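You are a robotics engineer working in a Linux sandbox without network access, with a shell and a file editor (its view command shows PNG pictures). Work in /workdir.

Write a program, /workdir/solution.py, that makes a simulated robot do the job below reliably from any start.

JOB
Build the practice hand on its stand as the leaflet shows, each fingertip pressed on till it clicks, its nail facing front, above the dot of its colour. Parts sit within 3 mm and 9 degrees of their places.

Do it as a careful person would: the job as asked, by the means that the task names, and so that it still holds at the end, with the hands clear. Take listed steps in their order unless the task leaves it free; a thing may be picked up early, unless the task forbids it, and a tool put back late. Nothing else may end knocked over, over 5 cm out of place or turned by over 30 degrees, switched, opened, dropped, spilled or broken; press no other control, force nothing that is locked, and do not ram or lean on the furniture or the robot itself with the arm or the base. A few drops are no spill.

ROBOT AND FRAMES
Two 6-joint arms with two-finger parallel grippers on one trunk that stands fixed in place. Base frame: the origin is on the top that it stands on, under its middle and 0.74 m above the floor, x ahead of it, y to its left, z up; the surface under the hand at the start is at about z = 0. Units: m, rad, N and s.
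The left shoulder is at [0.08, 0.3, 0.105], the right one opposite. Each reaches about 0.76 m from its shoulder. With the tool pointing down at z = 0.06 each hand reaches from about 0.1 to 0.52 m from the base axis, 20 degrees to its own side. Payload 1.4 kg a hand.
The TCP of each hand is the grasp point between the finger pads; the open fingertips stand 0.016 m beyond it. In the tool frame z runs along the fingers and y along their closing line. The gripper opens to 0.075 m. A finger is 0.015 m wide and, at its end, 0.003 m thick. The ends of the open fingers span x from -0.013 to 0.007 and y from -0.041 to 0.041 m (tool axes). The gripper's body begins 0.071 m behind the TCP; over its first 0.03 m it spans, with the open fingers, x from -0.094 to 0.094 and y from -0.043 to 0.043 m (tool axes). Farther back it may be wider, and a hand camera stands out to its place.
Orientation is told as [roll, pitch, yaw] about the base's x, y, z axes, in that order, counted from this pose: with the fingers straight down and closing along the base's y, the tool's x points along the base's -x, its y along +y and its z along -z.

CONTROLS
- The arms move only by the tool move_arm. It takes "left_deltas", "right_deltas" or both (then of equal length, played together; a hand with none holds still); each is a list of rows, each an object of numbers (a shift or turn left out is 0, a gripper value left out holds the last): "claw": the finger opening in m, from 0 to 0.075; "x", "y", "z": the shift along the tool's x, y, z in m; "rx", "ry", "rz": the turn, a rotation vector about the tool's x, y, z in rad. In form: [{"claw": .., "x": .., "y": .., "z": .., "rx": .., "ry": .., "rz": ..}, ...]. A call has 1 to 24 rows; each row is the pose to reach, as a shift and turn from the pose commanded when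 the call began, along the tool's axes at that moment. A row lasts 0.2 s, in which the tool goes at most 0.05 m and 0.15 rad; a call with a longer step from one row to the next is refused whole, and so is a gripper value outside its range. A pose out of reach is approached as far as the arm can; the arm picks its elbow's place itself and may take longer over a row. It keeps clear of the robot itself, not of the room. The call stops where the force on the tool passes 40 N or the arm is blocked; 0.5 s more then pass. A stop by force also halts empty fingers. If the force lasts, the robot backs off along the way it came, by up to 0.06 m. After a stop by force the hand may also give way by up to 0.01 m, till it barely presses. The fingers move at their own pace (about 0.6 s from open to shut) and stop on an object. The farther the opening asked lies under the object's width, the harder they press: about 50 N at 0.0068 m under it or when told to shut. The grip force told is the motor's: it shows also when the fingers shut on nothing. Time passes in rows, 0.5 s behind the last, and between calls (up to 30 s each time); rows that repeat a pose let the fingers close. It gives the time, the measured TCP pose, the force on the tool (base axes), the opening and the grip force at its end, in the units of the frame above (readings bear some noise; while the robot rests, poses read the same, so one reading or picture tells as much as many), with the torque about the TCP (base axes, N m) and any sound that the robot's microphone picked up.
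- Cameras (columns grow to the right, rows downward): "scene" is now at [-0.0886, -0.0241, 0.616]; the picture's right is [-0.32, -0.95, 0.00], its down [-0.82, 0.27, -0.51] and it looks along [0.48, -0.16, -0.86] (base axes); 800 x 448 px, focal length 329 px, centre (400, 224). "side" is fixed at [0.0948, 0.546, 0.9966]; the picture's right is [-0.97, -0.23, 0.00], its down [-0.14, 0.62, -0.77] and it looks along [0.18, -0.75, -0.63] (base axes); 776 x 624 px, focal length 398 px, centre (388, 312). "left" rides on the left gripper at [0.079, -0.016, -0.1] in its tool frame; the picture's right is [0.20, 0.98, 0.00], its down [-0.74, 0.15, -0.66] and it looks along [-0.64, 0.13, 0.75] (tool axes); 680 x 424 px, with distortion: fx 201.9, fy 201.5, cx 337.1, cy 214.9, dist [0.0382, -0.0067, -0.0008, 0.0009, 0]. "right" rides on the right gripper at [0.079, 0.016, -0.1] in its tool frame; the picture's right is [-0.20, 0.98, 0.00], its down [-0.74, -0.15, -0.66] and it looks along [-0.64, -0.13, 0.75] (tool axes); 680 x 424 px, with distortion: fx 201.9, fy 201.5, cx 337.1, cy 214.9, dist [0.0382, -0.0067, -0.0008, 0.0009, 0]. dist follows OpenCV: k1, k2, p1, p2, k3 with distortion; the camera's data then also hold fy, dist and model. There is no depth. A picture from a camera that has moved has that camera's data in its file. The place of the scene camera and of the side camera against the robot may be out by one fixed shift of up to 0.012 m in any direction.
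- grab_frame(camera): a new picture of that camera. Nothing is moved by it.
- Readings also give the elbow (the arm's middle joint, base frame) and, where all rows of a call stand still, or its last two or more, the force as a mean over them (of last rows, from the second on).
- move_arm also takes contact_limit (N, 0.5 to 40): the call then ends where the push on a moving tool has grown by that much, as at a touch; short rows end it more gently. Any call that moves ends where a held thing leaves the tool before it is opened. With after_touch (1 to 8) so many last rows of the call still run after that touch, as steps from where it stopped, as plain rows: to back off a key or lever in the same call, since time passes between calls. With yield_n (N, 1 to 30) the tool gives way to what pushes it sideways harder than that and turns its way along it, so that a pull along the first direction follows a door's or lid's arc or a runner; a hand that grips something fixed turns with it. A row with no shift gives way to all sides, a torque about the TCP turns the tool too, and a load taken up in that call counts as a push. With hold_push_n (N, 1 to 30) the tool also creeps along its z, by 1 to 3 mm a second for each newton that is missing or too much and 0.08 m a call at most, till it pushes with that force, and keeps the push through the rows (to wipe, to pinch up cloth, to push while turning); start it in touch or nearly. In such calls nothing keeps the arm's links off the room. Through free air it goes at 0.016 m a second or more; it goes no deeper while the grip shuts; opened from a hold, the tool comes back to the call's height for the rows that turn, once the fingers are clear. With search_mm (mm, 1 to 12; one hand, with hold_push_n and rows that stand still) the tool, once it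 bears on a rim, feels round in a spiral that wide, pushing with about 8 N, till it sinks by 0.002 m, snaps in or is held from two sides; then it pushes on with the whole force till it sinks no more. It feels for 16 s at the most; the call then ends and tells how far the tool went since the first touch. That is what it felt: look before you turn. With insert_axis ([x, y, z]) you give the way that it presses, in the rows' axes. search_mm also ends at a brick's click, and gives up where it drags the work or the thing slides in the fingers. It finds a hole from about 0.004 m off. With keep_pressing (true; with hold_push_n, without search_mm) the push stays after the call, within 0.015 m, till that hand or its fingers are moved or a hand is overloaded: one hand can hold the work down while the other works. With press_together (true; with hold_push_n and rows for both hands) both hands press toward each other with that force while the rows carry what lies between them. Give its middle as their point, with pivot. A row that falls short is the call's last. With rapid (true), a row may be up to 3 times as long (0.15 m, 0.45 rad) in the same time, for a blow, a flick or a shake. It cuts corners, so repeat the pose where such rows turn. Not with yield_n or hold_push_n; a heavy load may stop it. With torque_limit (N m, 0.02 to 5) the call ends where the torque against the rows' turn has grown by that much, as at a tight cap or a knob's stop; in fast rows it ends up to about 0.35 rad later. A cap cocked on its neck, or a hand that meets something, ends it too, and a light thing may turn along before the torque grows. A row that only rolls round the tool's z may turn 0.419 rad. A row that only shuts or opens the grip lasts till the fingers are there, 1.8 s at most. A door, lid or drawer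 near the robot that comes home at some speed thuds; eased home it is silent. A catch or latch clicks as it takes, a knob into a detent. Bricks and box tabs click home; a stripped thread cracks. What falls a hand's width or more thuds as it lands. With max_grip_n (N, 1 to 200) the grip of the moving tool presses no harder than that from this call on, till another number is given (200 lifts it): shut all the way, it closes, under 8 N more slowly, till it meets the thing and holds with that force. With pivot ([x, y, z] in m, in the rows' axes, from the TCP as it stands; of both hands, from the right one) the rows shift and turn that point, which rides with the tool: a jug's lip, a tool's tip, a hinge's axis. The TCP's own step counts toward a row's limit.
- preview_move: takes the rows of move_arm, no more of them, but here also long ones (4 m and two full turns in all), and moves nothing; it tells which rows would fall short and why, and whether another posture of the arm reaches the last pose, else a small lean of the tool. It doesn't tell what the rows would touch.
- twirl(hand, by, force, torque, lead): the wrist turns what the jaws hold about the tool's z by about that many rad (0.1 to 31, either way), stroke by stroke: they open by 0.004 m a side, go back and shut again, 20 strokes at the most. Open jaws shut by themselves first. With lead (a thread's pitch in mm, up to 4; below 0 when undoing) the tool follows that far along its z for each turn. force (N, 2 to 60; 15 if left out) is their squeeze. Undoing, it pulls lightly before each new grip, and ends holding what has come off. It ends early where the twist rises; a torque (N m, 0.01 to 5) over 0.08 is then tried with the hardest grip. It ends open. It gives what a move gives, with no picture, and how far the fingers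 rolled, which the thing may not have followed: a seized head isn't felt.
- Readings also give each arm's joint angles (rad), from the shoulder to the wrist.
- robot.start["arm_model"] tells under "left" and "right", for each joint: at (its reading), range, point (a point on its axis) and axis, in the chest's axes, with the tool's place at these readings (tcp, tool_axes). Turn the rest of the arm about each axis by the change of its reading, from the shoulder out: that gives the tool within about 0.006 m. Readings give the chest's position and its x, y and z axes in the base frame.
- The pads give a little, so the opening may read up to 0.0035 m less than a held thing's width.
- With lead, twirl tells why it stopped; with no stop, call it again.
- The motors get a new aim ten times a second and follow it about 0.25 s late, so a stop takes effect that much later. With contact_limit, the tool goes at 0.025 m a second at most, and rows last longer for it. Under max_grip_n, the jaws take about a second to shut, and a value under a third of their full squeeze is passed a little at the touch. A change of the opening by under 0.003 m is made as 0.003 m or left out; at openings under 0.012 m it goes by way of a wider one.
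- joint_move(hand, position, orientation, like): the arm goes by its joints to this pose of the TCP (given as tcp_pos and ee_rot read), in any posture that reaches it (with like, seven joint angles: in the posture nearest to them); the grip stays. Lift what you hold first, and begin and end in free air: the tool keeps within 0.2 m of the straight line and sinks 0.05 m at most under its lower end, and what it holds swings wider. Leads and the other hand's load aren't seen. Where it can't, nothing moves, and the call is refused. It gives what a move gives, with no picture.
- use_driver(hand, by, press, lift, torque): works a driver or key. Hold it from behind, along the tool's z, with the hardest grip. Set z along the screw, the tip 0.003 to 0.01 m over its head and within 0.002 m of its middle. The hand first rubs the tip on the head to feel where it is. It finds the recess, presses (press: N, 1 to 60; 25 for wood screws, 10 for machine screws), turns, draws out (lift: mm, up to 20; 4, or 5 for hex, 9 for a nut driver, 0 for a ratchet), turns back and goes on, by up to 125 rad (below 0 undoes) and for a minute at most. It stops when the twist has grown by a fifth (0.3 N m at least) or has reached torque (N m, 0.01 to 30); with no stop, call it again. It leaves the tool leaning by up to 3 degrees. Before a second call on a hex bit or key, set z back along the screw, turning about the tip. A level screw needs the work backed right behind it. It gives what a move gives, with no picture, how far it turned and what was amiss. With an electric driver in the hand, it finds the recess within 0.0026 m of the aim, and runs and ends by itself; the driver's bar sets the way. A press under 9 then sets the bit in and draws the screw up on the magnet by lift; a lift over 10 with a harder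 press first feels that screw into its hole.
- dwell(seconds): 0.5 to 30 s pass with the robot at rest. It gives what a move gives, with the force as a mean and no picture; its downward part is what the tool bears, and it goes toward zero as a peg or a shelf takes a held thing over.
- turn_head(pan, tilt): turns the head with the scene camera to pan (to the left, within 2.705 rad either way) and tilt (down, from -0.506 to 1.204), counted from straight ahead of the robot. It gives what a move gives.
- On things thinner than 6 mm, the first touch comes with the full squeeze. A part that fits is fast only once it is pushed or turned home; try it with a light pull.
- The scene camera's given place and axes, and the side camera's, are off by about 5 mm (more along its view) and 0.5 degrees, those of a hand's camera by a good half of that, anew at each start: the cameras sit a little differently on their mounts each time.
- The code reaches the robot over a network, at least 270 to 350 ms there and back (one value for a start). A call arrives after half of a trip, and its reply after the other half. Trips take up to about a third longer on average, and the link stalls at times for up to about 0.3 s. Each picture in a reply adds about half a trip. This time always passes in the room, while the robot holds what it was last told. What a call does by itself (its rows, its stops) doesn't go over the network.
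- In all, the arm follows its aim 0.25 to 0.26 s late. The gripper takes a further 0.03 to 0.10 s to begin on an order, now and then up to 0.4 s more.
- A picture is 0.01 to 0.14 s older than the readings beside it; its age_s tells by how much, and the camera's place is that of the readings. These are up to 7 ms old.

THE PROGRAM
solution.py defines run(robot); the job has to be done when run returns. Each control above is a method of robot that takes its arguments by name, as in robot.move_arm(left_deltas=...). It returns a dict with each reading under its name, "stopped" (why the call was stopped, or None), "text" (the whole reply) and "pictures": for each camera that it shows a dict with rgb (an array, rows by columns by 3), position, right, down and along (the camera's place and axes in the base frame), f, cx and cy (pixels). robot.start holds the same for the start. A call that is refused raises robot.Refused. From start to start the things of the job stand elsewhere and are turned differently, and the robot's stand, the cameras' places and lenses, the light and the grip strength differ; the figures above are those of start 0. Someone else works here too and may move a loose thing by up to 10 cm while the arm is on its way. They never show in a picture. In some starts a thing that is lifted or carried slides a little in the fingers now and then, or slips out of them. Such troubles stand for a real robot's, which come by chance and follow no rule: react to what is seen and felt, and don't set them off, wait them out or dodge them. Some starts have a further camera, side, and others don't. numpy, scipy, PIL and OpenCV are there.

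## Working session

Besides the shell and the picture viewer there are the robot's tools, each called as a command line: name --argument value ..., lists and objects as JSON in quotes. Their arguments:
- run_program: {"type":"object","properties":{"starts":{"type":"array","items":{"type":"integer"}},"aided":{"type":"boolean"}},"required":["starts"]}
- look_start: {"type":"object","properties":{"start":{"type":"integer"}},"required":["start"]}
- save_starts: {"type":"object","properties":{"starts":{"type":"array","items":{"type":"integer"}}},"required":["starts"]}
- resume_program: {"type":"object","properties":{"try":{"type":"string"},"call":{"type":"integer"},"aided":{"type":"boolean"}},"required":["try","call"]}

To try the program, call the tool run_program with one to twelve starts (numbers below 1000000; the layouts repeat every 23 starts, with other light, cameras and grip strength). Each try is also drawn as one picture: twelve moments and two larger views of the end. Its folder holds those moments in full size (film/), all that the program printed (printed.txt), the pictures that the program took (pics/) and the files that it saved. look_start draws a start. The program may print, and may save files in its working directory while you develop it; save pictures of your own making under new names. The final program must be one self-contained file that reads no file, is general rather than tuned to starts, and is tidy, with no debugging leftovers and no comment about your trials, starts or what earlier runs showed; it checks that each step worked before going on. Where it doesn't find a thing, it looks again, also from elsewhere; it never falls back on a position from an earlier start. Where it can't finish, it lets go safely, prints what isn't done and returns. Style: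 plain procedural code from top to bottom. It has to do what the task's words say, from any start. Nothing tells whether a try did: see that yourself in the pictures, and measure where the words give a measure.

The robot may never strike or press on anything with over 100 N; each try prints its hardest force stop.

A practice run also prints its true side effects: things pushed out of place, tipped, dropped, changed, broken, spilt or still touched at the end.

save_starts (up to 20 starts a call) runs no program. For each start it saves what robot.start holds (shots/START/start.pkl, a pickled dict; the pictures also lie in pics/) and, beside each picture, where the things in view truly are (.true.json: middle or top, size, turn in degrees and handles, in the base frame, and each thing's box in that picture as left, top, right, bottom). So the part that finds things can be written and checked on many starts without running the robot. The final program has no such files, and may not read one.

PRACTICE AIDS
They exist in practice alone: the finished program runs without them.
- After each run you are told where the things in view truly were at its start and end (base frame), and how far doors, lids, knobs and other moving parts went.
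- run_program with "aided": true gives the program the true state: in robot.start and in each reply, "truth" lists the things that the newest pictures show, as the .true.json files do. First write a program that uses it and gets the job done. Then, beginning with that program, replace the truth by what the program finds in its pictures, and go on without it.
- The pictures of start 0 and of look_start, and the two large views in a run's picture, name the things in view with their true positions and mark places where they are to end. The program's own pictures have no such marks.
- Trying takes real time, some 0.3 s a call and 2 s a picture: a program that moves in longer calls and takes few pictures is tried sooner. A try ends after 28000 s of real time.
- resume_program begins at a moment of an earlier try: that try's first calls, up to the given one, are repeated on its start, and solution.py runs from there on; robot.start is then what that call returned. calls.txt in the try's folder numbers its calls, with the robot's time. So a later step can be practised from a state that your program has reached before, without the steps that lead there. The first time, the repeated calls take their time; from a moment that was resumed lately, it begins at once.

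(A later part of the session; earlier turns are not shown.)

```bash
cd /workdir && cat src/e_shapes.py src/i_plan.py src/i_regrip.py
```

```text
# ---------------------------------------------------------------- the things of the job (mm)
# A part's origin lies where it rests on its seat; z is up, -y its front, +x the thumb's side.
# A loft is a stack of rounded rectangles, each given as: z, half length, half width, corner radius, x, y.

FINGERS = {'thumb': (30, 10.75), 'index finger': (50, 9.0), 'long finger': (62, 9.0), 'ring finger': (50, 9.0), 'little finger': (34, 8.0)}
TIPS = {'red tip': (RED, 9.6), 'pink tip': (PINK, 8.1), 'yellow tip': (YELLOW, 8.1), 'teal tip': (TEAL, 8.1), 'blue tip': (BLUE, 7.67)}
PLATES = {'leaflet': 24, 'stand': 24, 'finger holder': 16, 'palm holder': 20}
HOLDERS = ('finger holder', 'palm holder')
SOCKETS = dict(zip(FINGERS, [(61, 0, 50), (33, 0, 82), (11, 0, 82), (-11, 0, 82), (-33, 0, 82)]))
FINGER_GIRTH = [(0, 0.94), (0.1, 0.975), (0.33, 0.942), (0.58, 0.985), (0.85, 0.9), (1, 0.862)]
OVAL = 0.947
TIP_GIRTH = [(0, 0.978), (6, 0.995), (12, 0.993), (18, 0.935), (23, 0.765), (25.5, 0.52), (26.9, 0.11)]
NAIL = [(9, 3.0, -7.9, 0.55), (11, 5.95, -7.75, 1.9), (18, 7.05, -7.7, 3.05), (26, 6.65, -7.3, 2.65), (32, 4.95, -7.0, 1.25), (35, 2.5, -6.7, 0.2), (36, 0.8, -6.8, 0.2)]
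WRIST = [(0, 28.8, 19.65), (1.5, 29.9, 20.45), (10.6, 29.15, 19.8), (22.2, 27.8, 18.85), (32.7, 27.6, 17.8), (42, 27.9, 17.0)]
PALM = [(0, 27.6, 16.9, 0), (5.7, 29.6, 16.75, 0.1), (19.2, 35.5, 16.4, 1.6), (40.4, 41.05, 15.6, 0), (61.7, 45.05, 14.9, 0), (79.8, 45.9, 12.9, 0.1), (82, 43.3, 10.7, 0)]
THUMB_BALL = [(8, 9.4, 9.4, 26.0), (17.3, 17.05, 14.9, 33.9), (32, 17.8, 14.0, 51.2), (42.2, 14.8, 12.6, 57.8), (50, 11.1, 10.9, 61.0)]
# Pegs: half length, half width, height; the holes for them are a little wider, and both are chamfered.
WRIST_TENON, PALM_TENON, PEG, STUD = (14.95, 9.95, -16), (13.9, 6.95, -20), (5.15, 4.0, -14), (3.85, 2.9, 9)
HOLE_PLAY, HOLE_CHAMFER, PEG_CHAMFER = 0.33, 1.0, 0.7
# A jaw's cross sections: z, x of its back and front edge, thickness at the back and at the front.
JAW = np.array([(-66, -94, 7, 14, 26), (-49, -94, 6, 12, 26.5), (-36, -65, 6, 9, 20), (-27, -50, 6, 7, 15.5), (-9, -27, 6, 4.5, 6.5), (16, -6.5, 5, 2.8, 2.8)])

# Each part's place in the finished hand, in the leaflet's order: what it sits on, and where.
SEATS = {'wrist': ('stand', shift(0, 8 * MM, 0)), 'palm': ('wrist', shift(0, 0, 42 * MM)),
         **{name: ('palm', shift(*np.array(at) * MM)) for name, at in SOCKETS.items()},
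         **{tip: (finger, shift(0, 0, FINGERS[finger][0] * MM)) for tip, finger in zip(TIPS, FINGERS)}}
# Where the parts are kept, unless they have been left lying about.
STORES = {'wrist': ('palm holder', shift(0, -55 * MM, 0)), 'palm': ('palm holder', shift(-12.6 * MM, 50 * MM, 4 * MM)),
          **{name: ('finger holder', shift(x * MM, 50 * MM, 2 * MM)) for name, x in zip(FINGERS, (-39, 78, 39, -78, 0))},
          **{name: ('finger holder', shift(x * MM, -50 * MM, 0)) for name, x in zip(TIPS, (0, 39, -78, 78, -39))}}


def loft(rows, x=0.0, y=0.0, z=0.0):
    return np.array([(*row, 0, 0)[:6] for row in rows], float) + [z, 0, 0, 0, x, y]


def oblong(z, a, b, x=0.0, y=0.0):
    return ring(z, a, b, 0.3, x, y, n=1)


def peg_of(name):
    return STUD if name in TIPS else PEG if name in FINGERS else PALM_TENON if name == 'palm' else WRIST_TENON


def alike(name, T):
    """The poses in which a part looks and fits as it does at T."""
    return [T] if name in TIPS or name == 'palm' else [T, T @ spin(EZ, np.pi)]


def peg(size, z=0.0):
    a, b, height = size
    c = np.sign(height) * PEG_CHAMFER
    return STEEL, loft(sorted([(0, a, b, 1.0), (height - c, a, b, 1.0), (height, a - abs(c), b - abs(c), 0.4)]), z=z)


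def hole(size, around, x, y, z):
    play = 2 * HOLE_PLAY if around == GREY else HOLE_PLAY
    a, b, facing = size[0] + play, size[1] + play, 1 if size[2] < 0 else -1
    return [(HOLE, around, oblong(z - facing * HOLE_CHAMFER, a, b, x, y)[::facing], 1),
            (HOLE, around, oblong(z, a + HOLE_CHAMFER, b + HOLE_CHAMFER, x, y)[::facing], -1)]


def built(lofts, marks=(), extra=(), facets=6):
    pieces = [(colour, np.vstack([ring(*row, n=facets if row[3] > 2 else 2) for row in rows[k:k + 2]]))
              for colour, rows in lofts if colour is not None for k in range(len(rows) - 1)]
    shape = solid(pieces + list(extra), marks)
    shape['lofts'] = [rows * MM for _, rows in lofts]
    for key, points in (('hull', shape['bulk']), ('coloured', np.vstack([points for colour, points in pieces + list(extra) if colour != STEEL]))):
        shape[key] = points[ConvexHull(points).vertices]
    shape['blur'] = np.diag(np.r_[[0.12 * MM] * 3, [0.15 * MM / shape['radius']] * 3] ** 2)
    return shape


def stand_shape():
    marks = hole(WRIST_TENON, PURPLE, 0, 8, 0) + [(WHITE, PURPLE, oblong(0, 71.1, 12.1, 0, -36), 0)]
    marks += [(colour, WHITE, ring(0, 8.5, 8.5, 8.5, x, -36), 0) for (colour, _), (x, _, _) in zip(TIPS.values(), SOCKETS.values())]
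    return built([(PURPLE, loft([(-22, 75, 55, 12.2), (-1, 75, 55, 12.2), (0, 74, 54, 11.2)]))], marks)


def on_leaflet(points):
    """Points of the sheet (x, height) on its leaning board; its drawing of the stand's dots lies where the stand has them."""
    return np.c_[points[:, 0], 0.528 * points[:, 1] - 0.040, points[:, 1]]


def leaflet_shape():
    marks = [(colour, WHITE, on_leaflet(ring(0, 8, 7, 7, x, 7)), 0) for (colour, _), x in zip(TIPS.values(), (57, 32, 12, -8.5, -29))]
    marks += [(PURPLE, WHITE, on_leaflet(ring(0, 68.5, 44.5, 9, 1.5, 37.5)), 0)]
    shape = built([(WHITE, loft([(-24, 210, 97, 1, -123, 44.4), (241, 210, 3, 1, -123, 90.4)]))], marks)
    return dict(shape, blur=np.diag(doubt(2, 1) ** 2))


def holder_shape(name):
    kept = {part: T[:2, 3] / MM for part, (on, T) in STORES.items() if on == name}
    pins = [(GREY, loft([(0, 2.6, 1.8, 0.5), (7, 2.6, 1.8, 0.5)], *at)) for part, at in kept.items() if part in TIPS]
    holes = [mark for part, at in kept.items() if part not in TIPS for mark in hole(peg_of(part), GREY, *at, 0)]
    return built([(GREY, loft([(0.8 - PLATES[name], 100, 120, 10), (0, 100, 120, 10)]))] + pins, holes)


def wrist_shape():
    return built([(SKIN, loft([(z, a, b, b * 0.999) for z, a, b in WRIST])), peg(WRIST_TENON)], hole(PALM_TENON, SKIN, 0, 0, 42))


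def palm_shape():
    lofts = [(SKIN, loft([(z, a, b, b * 0.985, x) for z, a, b, x in rows])) for rows in (PALM, THUMB_BALL)]
    return built(lofts + [peg(PALM_TENON)], [mark for at in SOCKETS.values() for mark in hole(PEG, SKIN, *at)])


def finger_shape(length, girth):
    body = loft([(t * length, girth * s, girth * s * OVAL, girth * s * OVAL) for t, s in FINGER_GIRTH])
    return built([(SKIN, body), peg(PEG), peg(STUD, length)], facets=5)


def tip_shape(colour, girth):
    body = loft([(z, 8 * s, 8 * s * OVAL, 8 * s * OVAL) for z, s in TIP_GIRTH]) * np.r_[1, [girth / 8] * 5]
    t = np.array([-1, -1, -0.67, -0.33, 0, 0.33, 0.67, 1, 1])
    back = np.r_[0.6, np.zeros(7), 0.6]
    nail = np.vstack([np.c_[t * w * girth / 8, (y + curl * t * t + back) * girth / 8, z + 0 * t] for z, w, y, curl in NAIL]) * MM
    nail_room = loft([(z, w, 0.45 * w, 0.45 * w, 0, y + 0.45 * w) for z, w, y, _ in NAIL]) * np.r_[1, [girth / 8] * 5]
    return built([(SKIN, body), (None, nail_room)], hole(STUD, SKIN, 0, 0, 0), [(colour, nail)], facets=5)


def jaw_shape(side):
    rims = [np.array([(back, 0, z), (front, 0, z), (back, thin, z), (front, thick, z)]) * [MM, side * MM, MM] for z, back, front, thin, thick in JAW]
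    return solid([(DARK, np.vstack(rims[k:k + 2])) for k in range(len(rims) - 1)])


SHAPES = {'leaflet': leaflet_shape(), 'stand': stand_shape(), 'finger holder': holder_shape('finger holder'), 'palm holder': holder_shape('palm holder'),
          'wrist': wrist_shape(), 'palm': palm_shape(), **{name: finger_shape(*size) for name, size in FINGERS.items()},
          **{name: tip_shape(*look) for name, look in TIPS.items()}}
JAWS = {side: jaw_shape(side) for side in (-1, 1)}
GRIPPER = solid([(DARK, np.array([(x, y, z) for x in (-94, 9) for y in (-65, 65) for z in (-61, -200)]) * MM)])


# ---------------------------------------------------------------- finding ways

FREE = 0.022
JOINT_REACH = np.array([0.45, 0.45, 0.4, 0.27, 0.2, 0.14])
TUCKED = np.array([-0.6, 1.45, 1.45, 0, 0])


def between(a, b, step=0.012):
    return np.linspace(a, b, int(norm((b - a) * JOINT_REACH) / step) + 2)


def way_out(job, hand, q, gap):
    """The way (joint angles, from q on) that leads best from a tight spot into free air, in up to three legs."""
    foot, load, obstacles = foot_of(job, hand), load_of(job, hand), surroundings(job, hand)
    chain, steps, (out, across, _) = q[None], np.arange(0, 0.125, 0.007), turn(EZ * q[0]).T
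    for _ in range(3):
        T, best, most = forward(foot, chain[-1]), chain[-1:], -np.inf
        back, side = -T[:3, 2], T[:3, 0]
        for pitch, way in product((0, 2.5, -2.5), (back, EZ + back, EZ, EZ - out, EZ + out, EZ + back - side, EZ + back + side, side, -side)):
            leg = backward(foot, np.array([pose(turn(across * pitch * d) @ T[:3, :3], T[:3, 3] + d * unit(way)) for d in steps]))
            room = room_for(job, hand, leg, gap, load, obstacles, FREE)
            worst = np.minimum.accumulate(room)
            gain = np.where(worst >= min(0.5 * room[0], room[0] - 0.001), room + 3 * (worst - room[0]) - 0.04 * steps, -np.inf)
            if gain.max() > most + 0.002:
                best, most = leg[:gain.argmax() + 1], gain.max()
            if most > FREE - 0.006:
                return np.vstack([chain, best[1:]])
        chain = np.vstack([chain, best[1:]])
        if len(best) == 1:
            break
    return chain


def find_way(job, hand, start, goal, gap):
    """Corners (joint angles) of a free way from start to goal; None if none is found."""
    foot, random = foot_of(job, hand), job['random']
    load, obstacles = load_of(job, hand), surroundings(job, hand)
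    misread = misreading(job['arms'][hand])
    ends = np.clip([start, goal], LOWEST + misread + 0.01, HIGHEST + misread - 0.01)
    slack = room_for(job, hand, ends, gap, load, obstacles)
    slack = np.minimum(0.7 * slack, slack - 0.001)

    def is_free(q):
        need = (slack + 0.12 * norm((q[:, None] - ends) * JOINT_REACH)).min(1)
        return room_for(job, hand, q, gap, load, obstacles) >= np.minimum(need, 0.027)

    def grow(tree, target):
        way = min(tree, key=lambda way: norm((way[-1] - target) * JOINT_REACH))
        line = between(way[-1], target)
        free = np.cumprod(is_free(line)).sum()
        tree.append(way + [target if free == len(line) else line[max(free - 3, 0)]])
        return free == len(line)

    trees = [[ends[0]]], [[ends[1]]]
    for k in range(300):
        end, tree = ends[k % 2], trees[k % 2]
        if grow(tree, trees[1 - k % 2][-1][-1]):
            corners, way = trees[0][-1] + trees[1][-1][::-1], [ends[0]]
            while corners:
                farthest = next(n for n in range(len(corners))[::-1] if n == 0 or is_free(between(way[-1], corners[n])).all())
                way, corners = way + [corners[farthest]], corners[farthest + 1:]
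            return way
        raised = backward(foot, moved(forward(foot, end), 0.1 * EZ))
        around = raised if k % 6 < 2 and np.isfinite(raised).all() else np.r_[end[0], TUCKED] if k % 6 < 4 else end
        grow(tree, around + (k > 3) * random.uniform(0.1, 0.6) * random.normal([0, -0.4, -0.4, -0.4, 0, 0]))
    return None


def get_clear(job, hand):
    """Leave a tight spot."""
    chain = way_out(job, hand, joints_of(job, hand), job['arms'][hand]['gap'])
    if len(chain) > 1:
        follow(job, hand, chain[1:])


def is_parked(job, hand):
    return abs(joints_of(job, hand) - PARKED[hand]).max() < 0.15


def park(job, hand):
    if not is_parked(job, hand):
        go_to(job, hand, PARKED[hand])


def travel(job, hand, goal, claw=None):
    park(job, OTHER[hand])
    go_to(job, hand, goal, claw)


def go_to(job, hand, goal, claw=None):
    """Take the arm to the goal (joint angles) through free air."""
    get_clear(job, hand)
    corners = find_way(job, hand, joints_of(job, hand), goal, max(job['arms'][hand]['gap'], claw or 0))
    require(corners is not None, 'there is no free way')
    follow(job, hand, [q for a, b in zip(corners, corners[1:]) for q in [*between(a, b, 0.045)[1:], b]], claw)


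def come_near(job, hand, T, gap, claw=None):
    """Travel to the free air nearest to a tool pose; gives the rest of the way, counted from that pose's joint angles."""
    chain = way_out(job, hand, backward(foot_of(job, hand), T), gap)
    travel(job, hand, chain[-1], claw)
    return chain[::-1] - chain[0]


# ---------------------------------------------------------------- choosing grips

BACK_OFF = 0.022
SLACK, LEEWAY = 0.003, 0.0014
END_ON = -40  # at this tilt of the tool its camera looks along a held part, and cannot tell how that leans


def peg_length(name):
    return abs(peg_of(name)[2]) * MM


def half_width(name, z, around):
    """Half the width of a part at height z (mm), along a line turned from front-to-back."""
    rows = SHAPES[name]['lofts'][0 if z > 0 else -1] / MM
    a, b, r = (np.interp(z, rows[:, 0], rows[:, k]) for k in (1, 2, 3))
    return (a - r) * abs(np.sin(around * DEG)) + (b - r) * abs(np.cos(around * DEG)) + r


def grip_spots(name):
    """Where a part can be held: height (mm), turn of the closing line from front-to-back (degrees), depth in the jaws (mm), cost."""
    if name == 'wrist':
        return [(z, around, depth, 0.5 * (around > 0) + 0.5 * (around % 90 > 0)) for z in (32, 22) for around in (0, 60, 75, 90, 105, 120) for depth in (1, 8)]
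    if name == 'palm':
        by_faces = [(z, 0, depth, cost) for z, cost in ((73, 0.3), (68, 0), (52, 0.1), (36, 0.4)) for depth in (1, 8)]
        return by_faces + [(-12.5, around, depth, 0) for around in (0, 90) for depth in (4, 8)]
    if name in FINGERS:
        length = FINGERS[name][0]
        spots = [(length - 7, 9, 0.3), (length - 13, 6, 0.1), (0.6 * length, 2, 0), (0.6 * length, 11, 0.4)]
    else:
        spots = [(11, 7, 0), (13, 10, 0.2), (11, 12.5, 0.6)]
    return [(z, around, depth, cost) for z, depth, cost in spots for around in range(-75, 91, 15)]


def skew_of(tools):
    """How far the jaws close askew on a part's oval, which may turn it: from 0 to 1."""
    return 2 * abs(tools[..., 0, 1] * tools[..., 1, 1])


def grips_on(name):
    """Tool poses in a part's axes that hold it, with the width between the jaws and a cost for each."""
    tilts = np.r_[-130:-60:10, -60:61:5, 70:131:10]
    leans = np.array([spin(EY, -tilt * DEG) @ pose(POINTING_DOWN) for tilt in tilts])
    tools, widths, costs = [], [], []
    for z, around, depth, cost in grip_spots(name):
        width = round(4 * half_width(name, z, around)) / 2 * MM
        for half_turn in (0, 180):
            each = shift(0, 0, z * MM) @ spin(EZ, (around + half_turn) * DEG) @ leans @ shift((0.5 + 0.2 * depth) * MM, 0, -depth * MM)
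            fits = clearance([obstacle(SHAPES[name], np.eye(4))], balls_at(each, gripper_balls('left', width + 0.008)), 0.01) > 0.0015
            tools.append(each[fits])
            widths.append(np.full(fits.sum(), width))
            costs.append(cost + 0.6 * skew_of(each[fits]) + ((tilts[fits] - 10) / 60) ** 2 + 1.5 * np.exp(-((tilts[fits] - END_ON) / 20) ** 2))
    return dict(tool=np.concatenate(tools), width=np.concatenate(widths), cost=np.concatenate(costs))


def grip_costs(job, hand, name, grips, place, obstacles=None):
    """What it costs to take or leave a part at a place with each grip; without obstacles, a quick guess."""
    tools, foot = where(job, place['on']) @ place['seat'] @ grips['tool'], foot_of(job, hand)
    rows = np.flatnonzero((tools[:, 2] @ CORNER_BALLS[0].T - CORNER_BALLS[1]).min(1) > 0)
    opening = LEEWAY if place['final'] else SLACK
    stages = [(tools[rows], opening), (tools[rows] @ shift(0, 0, -BACK_OFF), opening), (shift(0, 0, peg_length(name) + 0.012) @ tools[rows], -0.001)]
    angles = np.array([backward(foot, T) for T, _ in stages])
    frames = link_frames(foot, angles[0])
    pressed = place['final'] and name in TIPS
    effort = torques(frames, frames[-1][:, :3, 3], -25 * EZ * pressed)
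    ease = ease_at(job, hand, np.vstack([angles, [angles[0] + effort / STIFFNESS]])).min(0)
    room = np.where(ease > 0.05, 0.012, -1.0)
    if obstacles is not None:
        for q, opening in zip([*angles, angles[:2].mean(0)], [opening, opening, -0.001, opening]):
            for width in np.unique(grips['width']):
                some = np.flatnonzero((room > 0.0006) & (grips['width'][rows] == width))
                room[some] = np.minimum(room[some], room_for(job, hand, q[some], width + 2 * opening, NO_LOAD, obstacles, 0.012))
    costs = np.full(len(tools), np.inf, np.float32)
    cost = 0.002 / np.maximum(room, 0.0006) + 0.04 / np.maximum(ease, 0.05) + 0.6 * (obstacles is None)
    cost += 0.3 * norm(effort[:, 3:]) + 5 * pressed * skew_of(grips['tool'][rows]) + 2.5 * place['socket'] * np.maximum(1.2 - angles[0, :, 2], 0)
    cost += 7 * (name == 'wrist' and place['socket']) * abs(grips['tool'][rows, 0, 1])
    costs[rows] = np.where(room > 0.0006, cost, np.inf)
    return costs


CORNER_BALLS = np.array([(5, 0, 16, 1000), (-94, 0, -49, 1000), (88, 0, -113, 1000), (-44, 50, -79, 1000), (-44, -50, -79, 1000)]) * MM, np.array([0, 0, 24, 12, 12]) * MM


# ---------------------------------------------------------------- planning the way of a part

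def ground_at(job, place):
    """The height of what a loose part would rest on there."""
    tops = [PLATES[name] * MM for name in known(job) if name in ('stand', *HOLDERS)
            and distance(SHAPES[name]['lofts'][:1], carry(inverse(where(job, name)), place[None]) * [1, 1, 0] - 0.005 * EZ) < 0]
    if job['placed'] == {'wrist'} and 'wrist' in known(job):
        top = (where(job, 'wrist') @ SEATS['palm'][1])[:3, 3]
        tops += [top[2]] * int(norm(place - top) < 0.075 and place[2] > top[2] - 0.015)
    return max(tops, default=0.0)


def height_of(job, name, T):
    """How far a part at pose T is above what it would rest on."""
    points = carry(T, SHAPES[name]['hull'])
    lowest = points[points[:, 2].argmin()]
    return lowest[2] - ground_at(job, lowest)


def is_upright(name, T):
    return T[2, 2] > np.cos((3 if name == 'wrist' else 14) * DEG)


def free_spots(job, name, base, span):
    """Random spots, on the holders or between what stands on the table, that are level within one radius and free within another."""
    random, plates = job['random'], [where(job, plate) for plate in ('stand', *HOLDERS)]
    spots = [carry(T, random.uniform(-1, 1, (15, 3)) * [0.1 - base, 0.12 - base, 0]) for T in plates[1:]]
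    spots += [random.dirichlet([0.4] * 6, 40) @ [T[:3, 3] for T in (*plates, where(job, 'leaflet'), *FOOT.values())]]
    stores = np.array([(where(job, on) @ T)[:3, 3] for on, T in STORES.values()])
    things = surroundings(job, 'left', [name, *HOLDERS]) + [post(*T[:2, 3], 0, 0.1, 0.1) for T in (np.eye(4), *FOOT.values())]
    for spot in np.vstack(spots):
        grounds = {ground_at(job, spot + base * turn(EZ * angle)[0]) for angle in np.arange(8) * np.pi / 4}
        spot = np.r_[spot[:2], max(grounds)]
        room = min(norm(stores - spot).min() - base - 0.008, clearance(things, np.r_[spot, span][None, None])[0])
        if len(grounds) == 1 and room > 0.005 and sample(job['clutter'], spot[None, :2] / CELL + 50)[0] < 0.002:
            yield spot


def resting_places(job, name, rested):
    """Some places where a part can be left to be taken anew: in its socket on the holder, standing, or lying as it once rested.
    The palm can also lie across the top of the wrist, which is high enough for a jaw to get under it."""
    places = [dict(on=STORES[name][0], seat=STORES[name][1] @ spin(EZ, half), socket=True, cost=3) for half in (0, np.pi) if name not in TIPS]
    for yaw, face in product((np.arange(12) + job['random'].random()) * 30 * DEG, (-1, 1) * (name == 'palm')):
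        seat = SEATS[name][1] @ spin(EZ, yaw) @ spin(EX, face * 92 * DEG) @ shift(-4 * MM, face * 15.7 * MM, -38 * MM)
        places.append(dict(on='wrist', seat=seat, socket=False, cost=3))
    attitudes = [(np.eye(3), 2 if name in TIPS else 2.5 if name == 'wrist' else 6)]
    attitudes += [(rested[:3, :3], 2.5)] * int(abs(rested[2, 2]) < 0.2)
    for R, cost in attitudes:
        outline = SHAPES[name]['hull'] @ R.T
        low = outline[outline[:, 2] < outline[:, 2].min() + 0.015]
        middle = np.r_[low[:, :2].min(0) / 2 + low[:, :2].max(0) / 2, low[:, 2].min()]
        for spot in free_spots(job, name, *(norm((points - middle)[:, :2]).max() + 0.008 for points in (low, outline))):
            seats = [shift(*spot) @ spin(EZ, yaw) @ pose(R, -middle) for yaw in (np.arange(6) + job['random'].random()) * 60 * DEG]
            places += [dict(on=None, seat=seat, socket=False, cost=cost + 0.5 * (spot[2] == 0)) for seat in seats]
    return [dict(place, final=False) for place in places]


def cheapest_chain(costs, grip_cost, place_cost, goals):
    """The cheapest way from the first place to a goal in at most three moves, as (cost, [(from, grip, to), ...])."""
    best, chains = np.float32([0] + [np.inf] * (len(costs) - 1)), [[]] * len(costs)
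    for _ in range(3):
        taking = best[:, None] + costs
        source = taking.argmin(0)
        leaving = taking.min(0) + grip_cost + costs + place_cost[:, None]
        grip = leaving.argmin(1)
        better = leaving.min(1) < best
        chains = [chains[source[grip[k]]] + [(source[grip[k]], grip[k], k)] if better[k] else chains[k] for k in range(len(costs))]
        best = np.minimum(best, leaving.min(1))
    goal = min(goals, key=lambda k: best[k])
    return best[goal], chains[goal]


def plan_moves(job, name):
    """The moves (hand, grip, place) that bring a part to its seat; empty if there are none."""
    grips, (on, seat) = grips_on(name), SEATS[name]
    count = len(grips['cost'])
    for T in [T for part, T in job['tried'] if part == name]:
        grips['cost'] += 1.0 * (np.einsum('nij,ij->n', grips['tool'][:, :3, :3], T[:3, :3]) > 1 + 2 * np.cos(12 * DEG))
    places = [dict(on=None, seat=where(job, name), socket=False, final=False, cost=0)]
    places += [dict(on=on, seat=T, socket=True, final=True, cost=0) for T in alike(name, seat)]
    goals, obstacles = range(1, len(places)), [surroundings(job, hand, [name]) for hand in HANDS]
    costs, checked = np.zeros((0, 2 * count), np.float32), set()
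    for limit in (5.5, 11, 17, np.inf, np.inf, np.inf):
        costs = np.vstack([costs] + [np.concatenate([grip_costs(job, hand, name, grips, place) for hand in HANDS]) for place in places[len(costs):]])
        while True:
            cost, chain = cheapest_chain(costs, np.float32(np.tile(grips['cost'], 2)), np.float32([place['cost'] for place in places]), goals)
            doubtful = {(k, grip // count) for a, grip, b in chain for k in (a, b)} - checked
            if not doubtful:
                break
            for k, side in doubtful:
                costs[k, side * count:][:count] = grip_costs(job, HANDS[side], name, grips, places[k], obstacles[side])
            checked |= doubtful
        if cost < limit:
            return [(HANDS[grip // count], {key: value[grip % count] for key, value in grips.items()}, dict(places[b], total=cost)) for _, grip, b in chain]
        places += resting_places(job, name, places[0]['seat'])
    return []
```

```bash
cd /workdir && cat src/k_hands.py src/m_run.py
```

```text
# ---------------------------------------------------------------- taking a part

def in_jaws(job, hand, name, spread):
    """Let a held part have moved in the jaws, by millimetres and milliradians in the tool's axes."""
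    stir(job, name, where(job, hand), np.array(spread) * MM)


def make_sure(job, hand, name):
    """Look, and make sure that a thing is where it is taken to be, or at least near by."""
    view, root = look(job, hand), name
    while job['things'][root]['on'] is not None:
        root = job['things'][root]['on']
    spread = doubt(5, 3, 0.05, 0.1) if root in PLATES else doubt(3, 12, 0.5, 0.2)
    if support(view, root) < 0.45 and search_near(job, view, root, shift(*where(job, root)[:3, 3]), spread):
        view = look(job, hand)
    require(min(support(view, root), support(view, name) + 0.1) > 0.25, f'the {name} is not where it was')


def check_hold(job, hand, name):
    """Look, and make sure that a part is still in the jaws; find it anew if it has slid in them."""
    view, arm = look(job, hand), job['arms'][hand]
    require(arm['gap'] > 0.008, f'the {name} has left the jaws')
    if support(view, name) < max(0.35, 0.87 * arm['support']) and search_near(job, view, name, where(job, hand), SLIDE):
        view = look(job, hand)
    if support(view, name) < 0.6 * arm['support'] and search_near(job, view, name, where(job, hand), [2, 1, 2, 1, 5, 1] * SLIDE):
        view = look(job, hand)
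    arm['support'] = support(view, name)


SLIDE = np.array([4, 0.1, 4, 8, 70, 8]) * MM


def opening_for(job, hand, name, tool, width, least):
    """The opening with which the jaws best come to a part, or leave it: as wide as what stands around allows."""
    q = backward(foot_of(job, hand), np.array([tool @ shift(0, 0, -back) for back in np.linspace(0, BACK_OFF, 4)]))
    slacks, obstacles = np.linspace(least, 0.004 + width / 4, 5), surroundings(job, hand, [name])
    rooms = np.array([room_for(job, hand, q, width + 2 * slack, NO_LOAD, obstacles).min() for slack in slacks])
    return min(width + 2 * slacks[rooms >= np.minimum(slacks, rooms[0] - 0.0003)].max(), 0.075)


def grasp(job, hand, name, grip):
    """Close the jaws on a part."""
    def tool(back):
        return where(job, name) @ grip['tool'] @ shift(0, 0, -back)

    arm, claw = job['arms'][hand], opening_for(job, hand, name, tool(0), grip['width'], SLACK)
    rest = come_near(job, hand, tool(BACK_OFF), claw, claw)
    make_sure(job, hand, name)
    follow(job, hand, backward(foot_of(job, hand), tool(BACK_OFF)) + rest)
    make_sure(job, hand, name)
    trim(job, hand, np.eye(4), tool(BACK_OFF), np.array([1.5, 0.7, 3, 25, 25, 25]) * MM, 2)
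    follow(job, hand, straight(job, hand, tool(0)))
    look(job, hand)
    trim(job, hand, np.eye(4), tool(0), np.array([0.9, 0.6, 1.2, 15, 20, 20]) * MM, 3)
    send(job, hand, [arm['aim']], claw=0, max_grip_n=7)
    send(job, hand, [arm['aim']] * 2, claw=0, max_grip_n=200)
    if abs(arm['gap'] - grip['width']) > 0.005:
        back_away(job, hand, claw)
        require(False, f'the jaws did not close on the {name}')
    thing = job['things'][name]
    arm.update(holds=name, clicks=job['clicks'], grip=grip,
               haven=dict(on=thing['on'], seat=thing['pose'], socket=thing['on'] is not None, final=False, cost=0))
    hand_over(job, name, hand)
    in_jaws(job, hand, name, (0.4, 1.0, 0.4, 25, 15, 25))
    loosen(job, name, doubt(0, 8 * skew_of(grip['tool']) * (name in TIPS), 0))
    arm['support'] = support(look(job, hand), name)


def lift(job, hand, name):
    height = peg_length(name) + 0.006 + 2 * slop_at(joints_of(job, hand))
    follow(job, hand, straight(job, hand, moved(where(job, hand), height * EZ), 0.003))
    in_jaws(job, hand, name, (0.3, 0.3, 0.3, 10, 15, 10))
    check_hold(job, hand, name)


def back_away(job, hand, claw):
    """Open the jaws and draw back."""
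    arm = job['arms'][hand]
    relax(job, hand)
    send(job, hand, [arm['aim']] * 2, claw=claw)
    follow(job, hand, straight(job, hand, where(job, hand) @ shift(0, 0, -BACK_OFF), 0.005))


# ---------------------------------------------------------------- putting a part in its place

def carry_over(job, hand, name, on, seat, depth):
    """Bring the held part to a little above the mouth of a place."""
    gap = job['arms'][hand]['gap']

    def tool(above):
        return shift(0, 0, above) @ where(job, on) @ seat @ inverse(job['things'][name]['pose'])

    height = depth + 0.004 + 2.5 * slop_at(backward(foot_of(job, hand), tool(0)))
    require(np.isfinite(height), f'the place is out of reach as the gripper now holds the {name}')
    rest = come_near(job, hand, tool(height), gap)
    in_jaws(job, hand, name, (0.2, 0.1, 0.2, 4, 6, 4))
    if on is not None:
        make_sure(job, hand, on)
    check_hold(job, hand, name)
    room = room_for(job, hand, backward(foot_of(job, hand), tool(0)[None]), gap, NO_LOAD, surroundings(job, hand))
    require(room > -0.0015, f'there is no room for the gripper as it now holds the {name}')
    follow(job, hand, backward(foot_of(job, hand), tool(height)) + rest)


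def lead_of(name, seat):
    """The point with which a part comes down on a seat, with level axes, in the part's axes."""
    up = seat[2, :3]
    return pose(seat[:3, :3].T, (SHAPES[name]['hull'] @ up).min() * up)


def misfit(job, name, on, seat):
    """How far a part's leading end is from where it ends up, in the axes of what it goes on."""
    return offset(where(job, on) @ seat @ lead_of(name, seat), where(job, name) @ lead_of(name, seat))


def land(job, hand, name, on, seat, depth, play, aside=np.zeros(3)):
    """Hover over a place and lower the part to its mouth by the shoulder alone, which leaves the other joints still.
    Gives the height at which it stops; if that is above the mouth, it has slid down in the jaws."""
    lead, slop = lead_of(name, seat), slop_at(joints_of(job, hand))
    for height in 0.0015 + slop * np.array([2.5, 1.8]):
        look(job, hand)
        goal = shift(*aside) @ where(job, on) @ seat @ lead @ shift(0, 0, depth + height)
        sinking = joint_slopes(foot_of(job, hand), joints_of(job, hand), goal) @ SHOULDER
        lever, allowed = -sinking[2], np.array([play, play, 0.0005 + slop, 0.012, 0.012, 0.02])
        drift = sinking / lever * [1, 1, 0, 1, 1, 1]
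        trim(job, hand, job['things'][name]['pose'] @ lead, nudged(goal, -(height + 0.001) * drift), allowed, drift=drift)
    now = misfit(job, name, on, seat)
    require(norm(now[3:5]) < 4 * DEG and job['arms'][hand]['gap'] > 0.008, f'the {name} is not held level over its place')
    for _ in range(2):
        q, turn_by = joints_of(job, hand), (now[2] - depth) / lever + max(0.004 / lever, 3 * lever / STIFFNESS[1])
        follow(job, hand, np.linspace(q, q + SHOULDER * turn_by, int(abs(turn_by) * lever / 0.004) + 2)[1:], in_free_air=False)
        now = misfit(job, name, on, seat)
        if now[2] < depth + 0.001:
            return now[2]
    slid = max(now[2] - depth - 0.001, 0)
    job['things'][name]['pose'] = inverse(where(job, hand)) @ moved(where(job, name), -slid * EZ)
    stir(job, name, where(job, hand), np.r_[slid, 0, slid, 0, 0, 0] / 3)
    return now[2]


def set_down(job, hand, name, on, seat):
    """Stand or lay the held part on the table or a holder's top."""
    seat = moved(seat, -height_of(job, name, where(job, on) @ seat) * EZ)
    carry_over(job, hand, name, on, seat, 0)
    require(land(job, hand, name, on, seat, 0, 0.002) < 0.006, f'the {name} does not come down')


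def slant_for(name):
    """A plumb push on a tip beside the wrist would tip the hand over: the share of it to add towards the wrist."""
    return -0.26 * (name == 'red tip')


def push(job, hand, name, on, seat, steps):
    """Push a held part down as it is now turned: each step is a height, a downward force, two sideways forces and a twist."""
    lead, slant = lead_of(name, seat), slant_for(name) * (on in FINGERS)
    end = where(job, on) @ seat @ lead @ spin(EZ, misfit(job, name, on, seat)[5])
    bear(job, hand, job['things'][name]['pose'] @ lead,
         [(end @ shift(0, 0, height), np.array([x + slant * down, y, -down, 0, 0, twist])) for height, down, x, y, twist in steps])
    return misfit(job, name, on, seat)


def slide_home(job, hand, name, on, seat):
    """Ease a part from the mouth of its socket down towards its seat, wiggling where it catches; tells whether it is in."""
    now, wiggles, enough = misfit(job, name, on, seat), [1.5, 2.5, 3.5, 5], 0.006 if on in FINGERS else 0.0012
    while now[2] > enough and norm(now[:2]) < 0.004:
        before, low = now[2], max(now[2] - 0.005, -0.002)
        now = push(job, hand, name, on, seat, [((before + low) / 2, 1, 0, 0, 0)] + [(low, 2, 0, 0, 0)] * 2)
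        if now[2] > max(enough, before - 0.0012):
            if not wiggles:
                break
            force, low = wiggles.pop(0), now[2] - 0.003
            rounds = np.repeat([0, 180, 90, 270, 45, 225, 135, 315], 2) * DEG
            wiggle = [(low, 3, force * np.cos(t), force * np.sin(t), 0.1 * force * np.sin(2 * t + 1)) for t in rounds]
            now = push(job, hand, name, on, seat, wiggle + [(low, 3, 0, 0, 0)] * 2)
    return now[2] < max(enough, peg_length(name) / 2) and norm(now[:2]) < 0.004


def insert(job, hand, name, on, seat):
    """Put the held part into its socket, or a tip over its stud; where it misses, try beside that and turned."""
    depth, tries = peg_length(name), np.mgrid[-3:4, -1:2, -3:4].reshape(3, -1).T
    tries = tries[norm(tries * [1, 2.1, 1.05 if name in FINGERS else 2.3]).argsort()]
    notch = min(6.5 * DEG, 0.8 / peg_of(name)[0])
    for k, (ahead, across, twist) in enumerate([tries[0], *tries[:15]]):
        if k % 4 == 0:
            carry_over(job, hand, name, on, seat, depth)
        turned, closing = seat @ spin(EZ, twist * notch), where(job, hand)[:3, 1] * [1, 1, 0]
        aside = 0.0014 * ahead * np.cross(EZ, closing) + 0.0011 * across * closing
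        if land(job, hand, name, on, turned, depth, 0.00035, aside) < depth - 0.0015 and slide_home(job, hand, name, on, turned):
            return
        relax(job, hand)
        shake(job, on)
        in_jaws(job, hand, name, (0.3, 0.1, 0.3, 5, 15, 5))
        above = shift(0, 0, depth + 0.003 + 2.5 * slop_at(joints_of(job, hand)))
        follow(job, hand, straight(job, hand, above @ where(job, on) @ turned @ inverse(job['things'][name]['pose'])))
    require(False, f'the {name} does not go in')


def bring(job, hand, name, place):
    (insert if place['socket'] else set_down)(job, hand, name, place['on'], place['seat'])


def press(job, hand, name):
    """Press a tip on till it clicks, and push back sideways as the hand begins to lean."""
    (on, seat), clicks = SEATS[name], job['arms'][hand]['clicks']
    now, side = misfit(job, name, on, seat), np.zeros(2)
    for force in np.arange(5, 33, 1.5):
        if job['clicks'] == clicks:
            astray = now[:2] + 0.0005 * slant_for(name) * force * EX[:2]
            side = np.clip(side - 250 * astray, -0.25 * force, 0.25 * force)
            now = push(job, hand, name, on, seat, [(now[2] - 0.002, force, *side, 0)] * 3)
    require(job['clicks'] > clicks, f'the {name} does not click')


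def let_go(job, hand, name, place):
    """Leave the held part at its place."""
    arm = job['arms'][hand]
    if place['socket']:
        put(job, name, *(expected_place(job, name) if place['final'] else (place['on'], place['seat'], IN_SOCKET)))
        shake(job, place['on'])
    else:
        hand_over(job, name, None)
        loosen(job, name, doubt(1.5, 4))
        settle(job, name)
    arm['holds'] = None
    back_away(job, hand, opening_for(job, hand, name, where(job, hand), arm['gap'] + 0.0008, LEEWAY if place['final'] else SLACK))
    make_sure(job, hand, name)


def put_aside(job, hand, name):
    """Bring the held part back to where it came from, or else to a free place; gives the place."""
    arm = job['arms'][hand]
    came_from, obstacles = where(job, arm['haven']['on']) @ arm['haven']['seat'], surroundings(job, hand)
    grip = dict(tool=inverse(job['things'][name]['pose'])[None], width=np.array([arm['gap']]))
    places = [arm['haven']] + resting_places(job, name, came_from)
    costs = np.array([place['cost'] + grip_costs(job, hand, name, grip, place, obstacles)[0] for place in places])
    for k in costs.argsort()[:3]:
        if arm['gap'] > 0.008 and np.isfinite(costs[k]) and attempt(bring, job, hand, name, places[k]):
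            return places[k]
    if arm['gap'] > 0.008:
        job['things'][name]['pose'] = inverse(arm['grip']['tool'])
        T = shift(0, 0, 0.004 + peg_length(name) * arm['haven']['socket']) @ came_from @ arm['grip']['tool']
        follow(job, hand, come_near(job, hand, T, arm['gap']) + backward(foot_of(job, hand), T))
    return dict(arm['haven'], socket=False)


def put_back(job, hand):
    """Get rid of a part that has not got home; a tip that has not clicked stays on its stud."""
    arm = job['arms'][hand]
    name, place = arm['holds'], arm['haven']
    if arm['gap'] > 0.008 and not place['final']:
        attempt(lift, job, hand, name)
        place = put_aside(job, hand, name)
    if arm['gap'] > 0.008:
        attempt(let_go, job, hand, name, place)
    else:
        forget(job, name)
        arm['holds'] = None


# ---------------------------------------------------------------- the job

STEPS = (['wrist'], ['palm'], ['thumb', 'little finger', 'ring finger', 'index finger', 'long finger'],
         ['red tip', 'blue tip', 'teal tip', 'pink tip', 'yellow tip'])


def hand_shots(job):
    """Pictures of the hand on its stand, from its front and its back."""
    stand = where(job, 'stand')
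    return close_shots(job, carry(stand, 0.14 * EZ), lambda _: [unit(EZ + side * stand[:3, 1]) for side in (-1, 1)], 0.21)


def overview(job):
    """Pictures of the whole table, from a little elsewhere each time."""
    aside, shots = np.eye(6)[0] * 0.15 * np.sin(2.4 * job['surveys']), []
    job['surveys'] += 1
    for hand in HANDS:
        for q in SURVEYS[hand]:
            swing_to(job, hand, q + aside)
            shots.append(take_shot(job, hand))
        swing_to(job, hand, PARKED[hand])
    return shots


def survey(job):
    """Look over the table, keep what is still where it was, and find everything else."""
    shots = overview(job)
    if job['tried'] and job['tried'][-1][0] not in job['placed']:
        forget(job, job['tried'][-1][0])
    for name in known(job):
        loosen(job, name, doubt(2, 1, 0, 0) if name in PLATES else doubt(0.5, 1))
    if known(job):
        check_things(job, shots, known(job))
    lost = [name for name in PLATES if name not in known(job)]
    if lost:
        find_plates(job, shots, lost)
        require(set(PLATES) <= set(known(job)), 'the leaflet, the stand or a holder is not seen')
    if set(lost) & set(HOLDERS):
        tell_holders(job, shots)
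    doubtful, job['room'] = [name for name in SEATS if name in missing(job) or name in job['placed']], []
    for name in missing(job):
        put(job, name, *expected_place(job, name))
    map_clutter(job, shots)
    if doubtful:
        check_things(job, shots + (hand_shots(job) if job['placed'] else []), doubtful)
    strike_off_lost(job)
    find_loose(job, shots)


def strike_off_lost(job):
    for record in (job['placed'], job['done']):
        record.intersection_update(known(job))


def move_part(job, hand, name, grip, place):
    """Take a part and put it at a place; a tip that already sits on its stud is only pressed on."""
    job['tried'].append((name, grip['tool']))
    grasp(job, hand, name, grip)
    if name not in job['placed']:
        lift(job, hand, name)
        bring(job, hand, name, place)
    if place['final']:
        job['arms'][hand]['haven'] = place
        job['placed'].add(name)
        if name in TIPS:
            press(job, hand, name)
        job['done'].add(name)
    let_go(job, hand, name, place)


def build(job):
    """Do what is left of the leaflet's steps."""
    for step in STEPS:
        for _ in range(5 * len(step)):
            left = [name for name in step if name not in job['done']]
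            plans = ((name, plan_moves(job, name)) for name in left if name in known(job))
            name, moves = next((each for each in plans if each[1]), (None, None))
            if moves:
                move_part(job, moves[0][0], name, *moves[0][1:])
            else:
                break
        left = [name for name in step if name not in job['done']]
        require(not left, 'the ' + ', '.join(left) + ' cannot be found or reached')


def clear_hands(job):
    """Empty both hands and park them."""
    for hand in HANDS:
        if job['arms'][hand]['holds']:
            put_back(job, hand)
        if job['surveys']:
            park(job, hand)
        else:
            take_aim(job, hand)
            rise(job, hand)
            swing_to(job, hand, PARKED[hand])


def work(job):
    """Take up the job from how things stand, and check the finished hand."""
    clear_hands(job)
    survey(job)
    build(job)
    check_things(job, hand_shots(job), list(SEATS))
    strike_off_lost(job)
    require(job['done'].issuperset(SEATS), 'a part is no longer in its place')
    clear_hands(job)


def run(robot):
    job = new_job(robot)
    if any(attempt(work, job) for _ in range(10)):
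        print('The practice hand is built.')
    else:
        attempt(clear_hands, job)
        print('Not done: ' + (', '.join(name for name in SEATS if name not in job['done']) or 'parking the arms') + '.')
```

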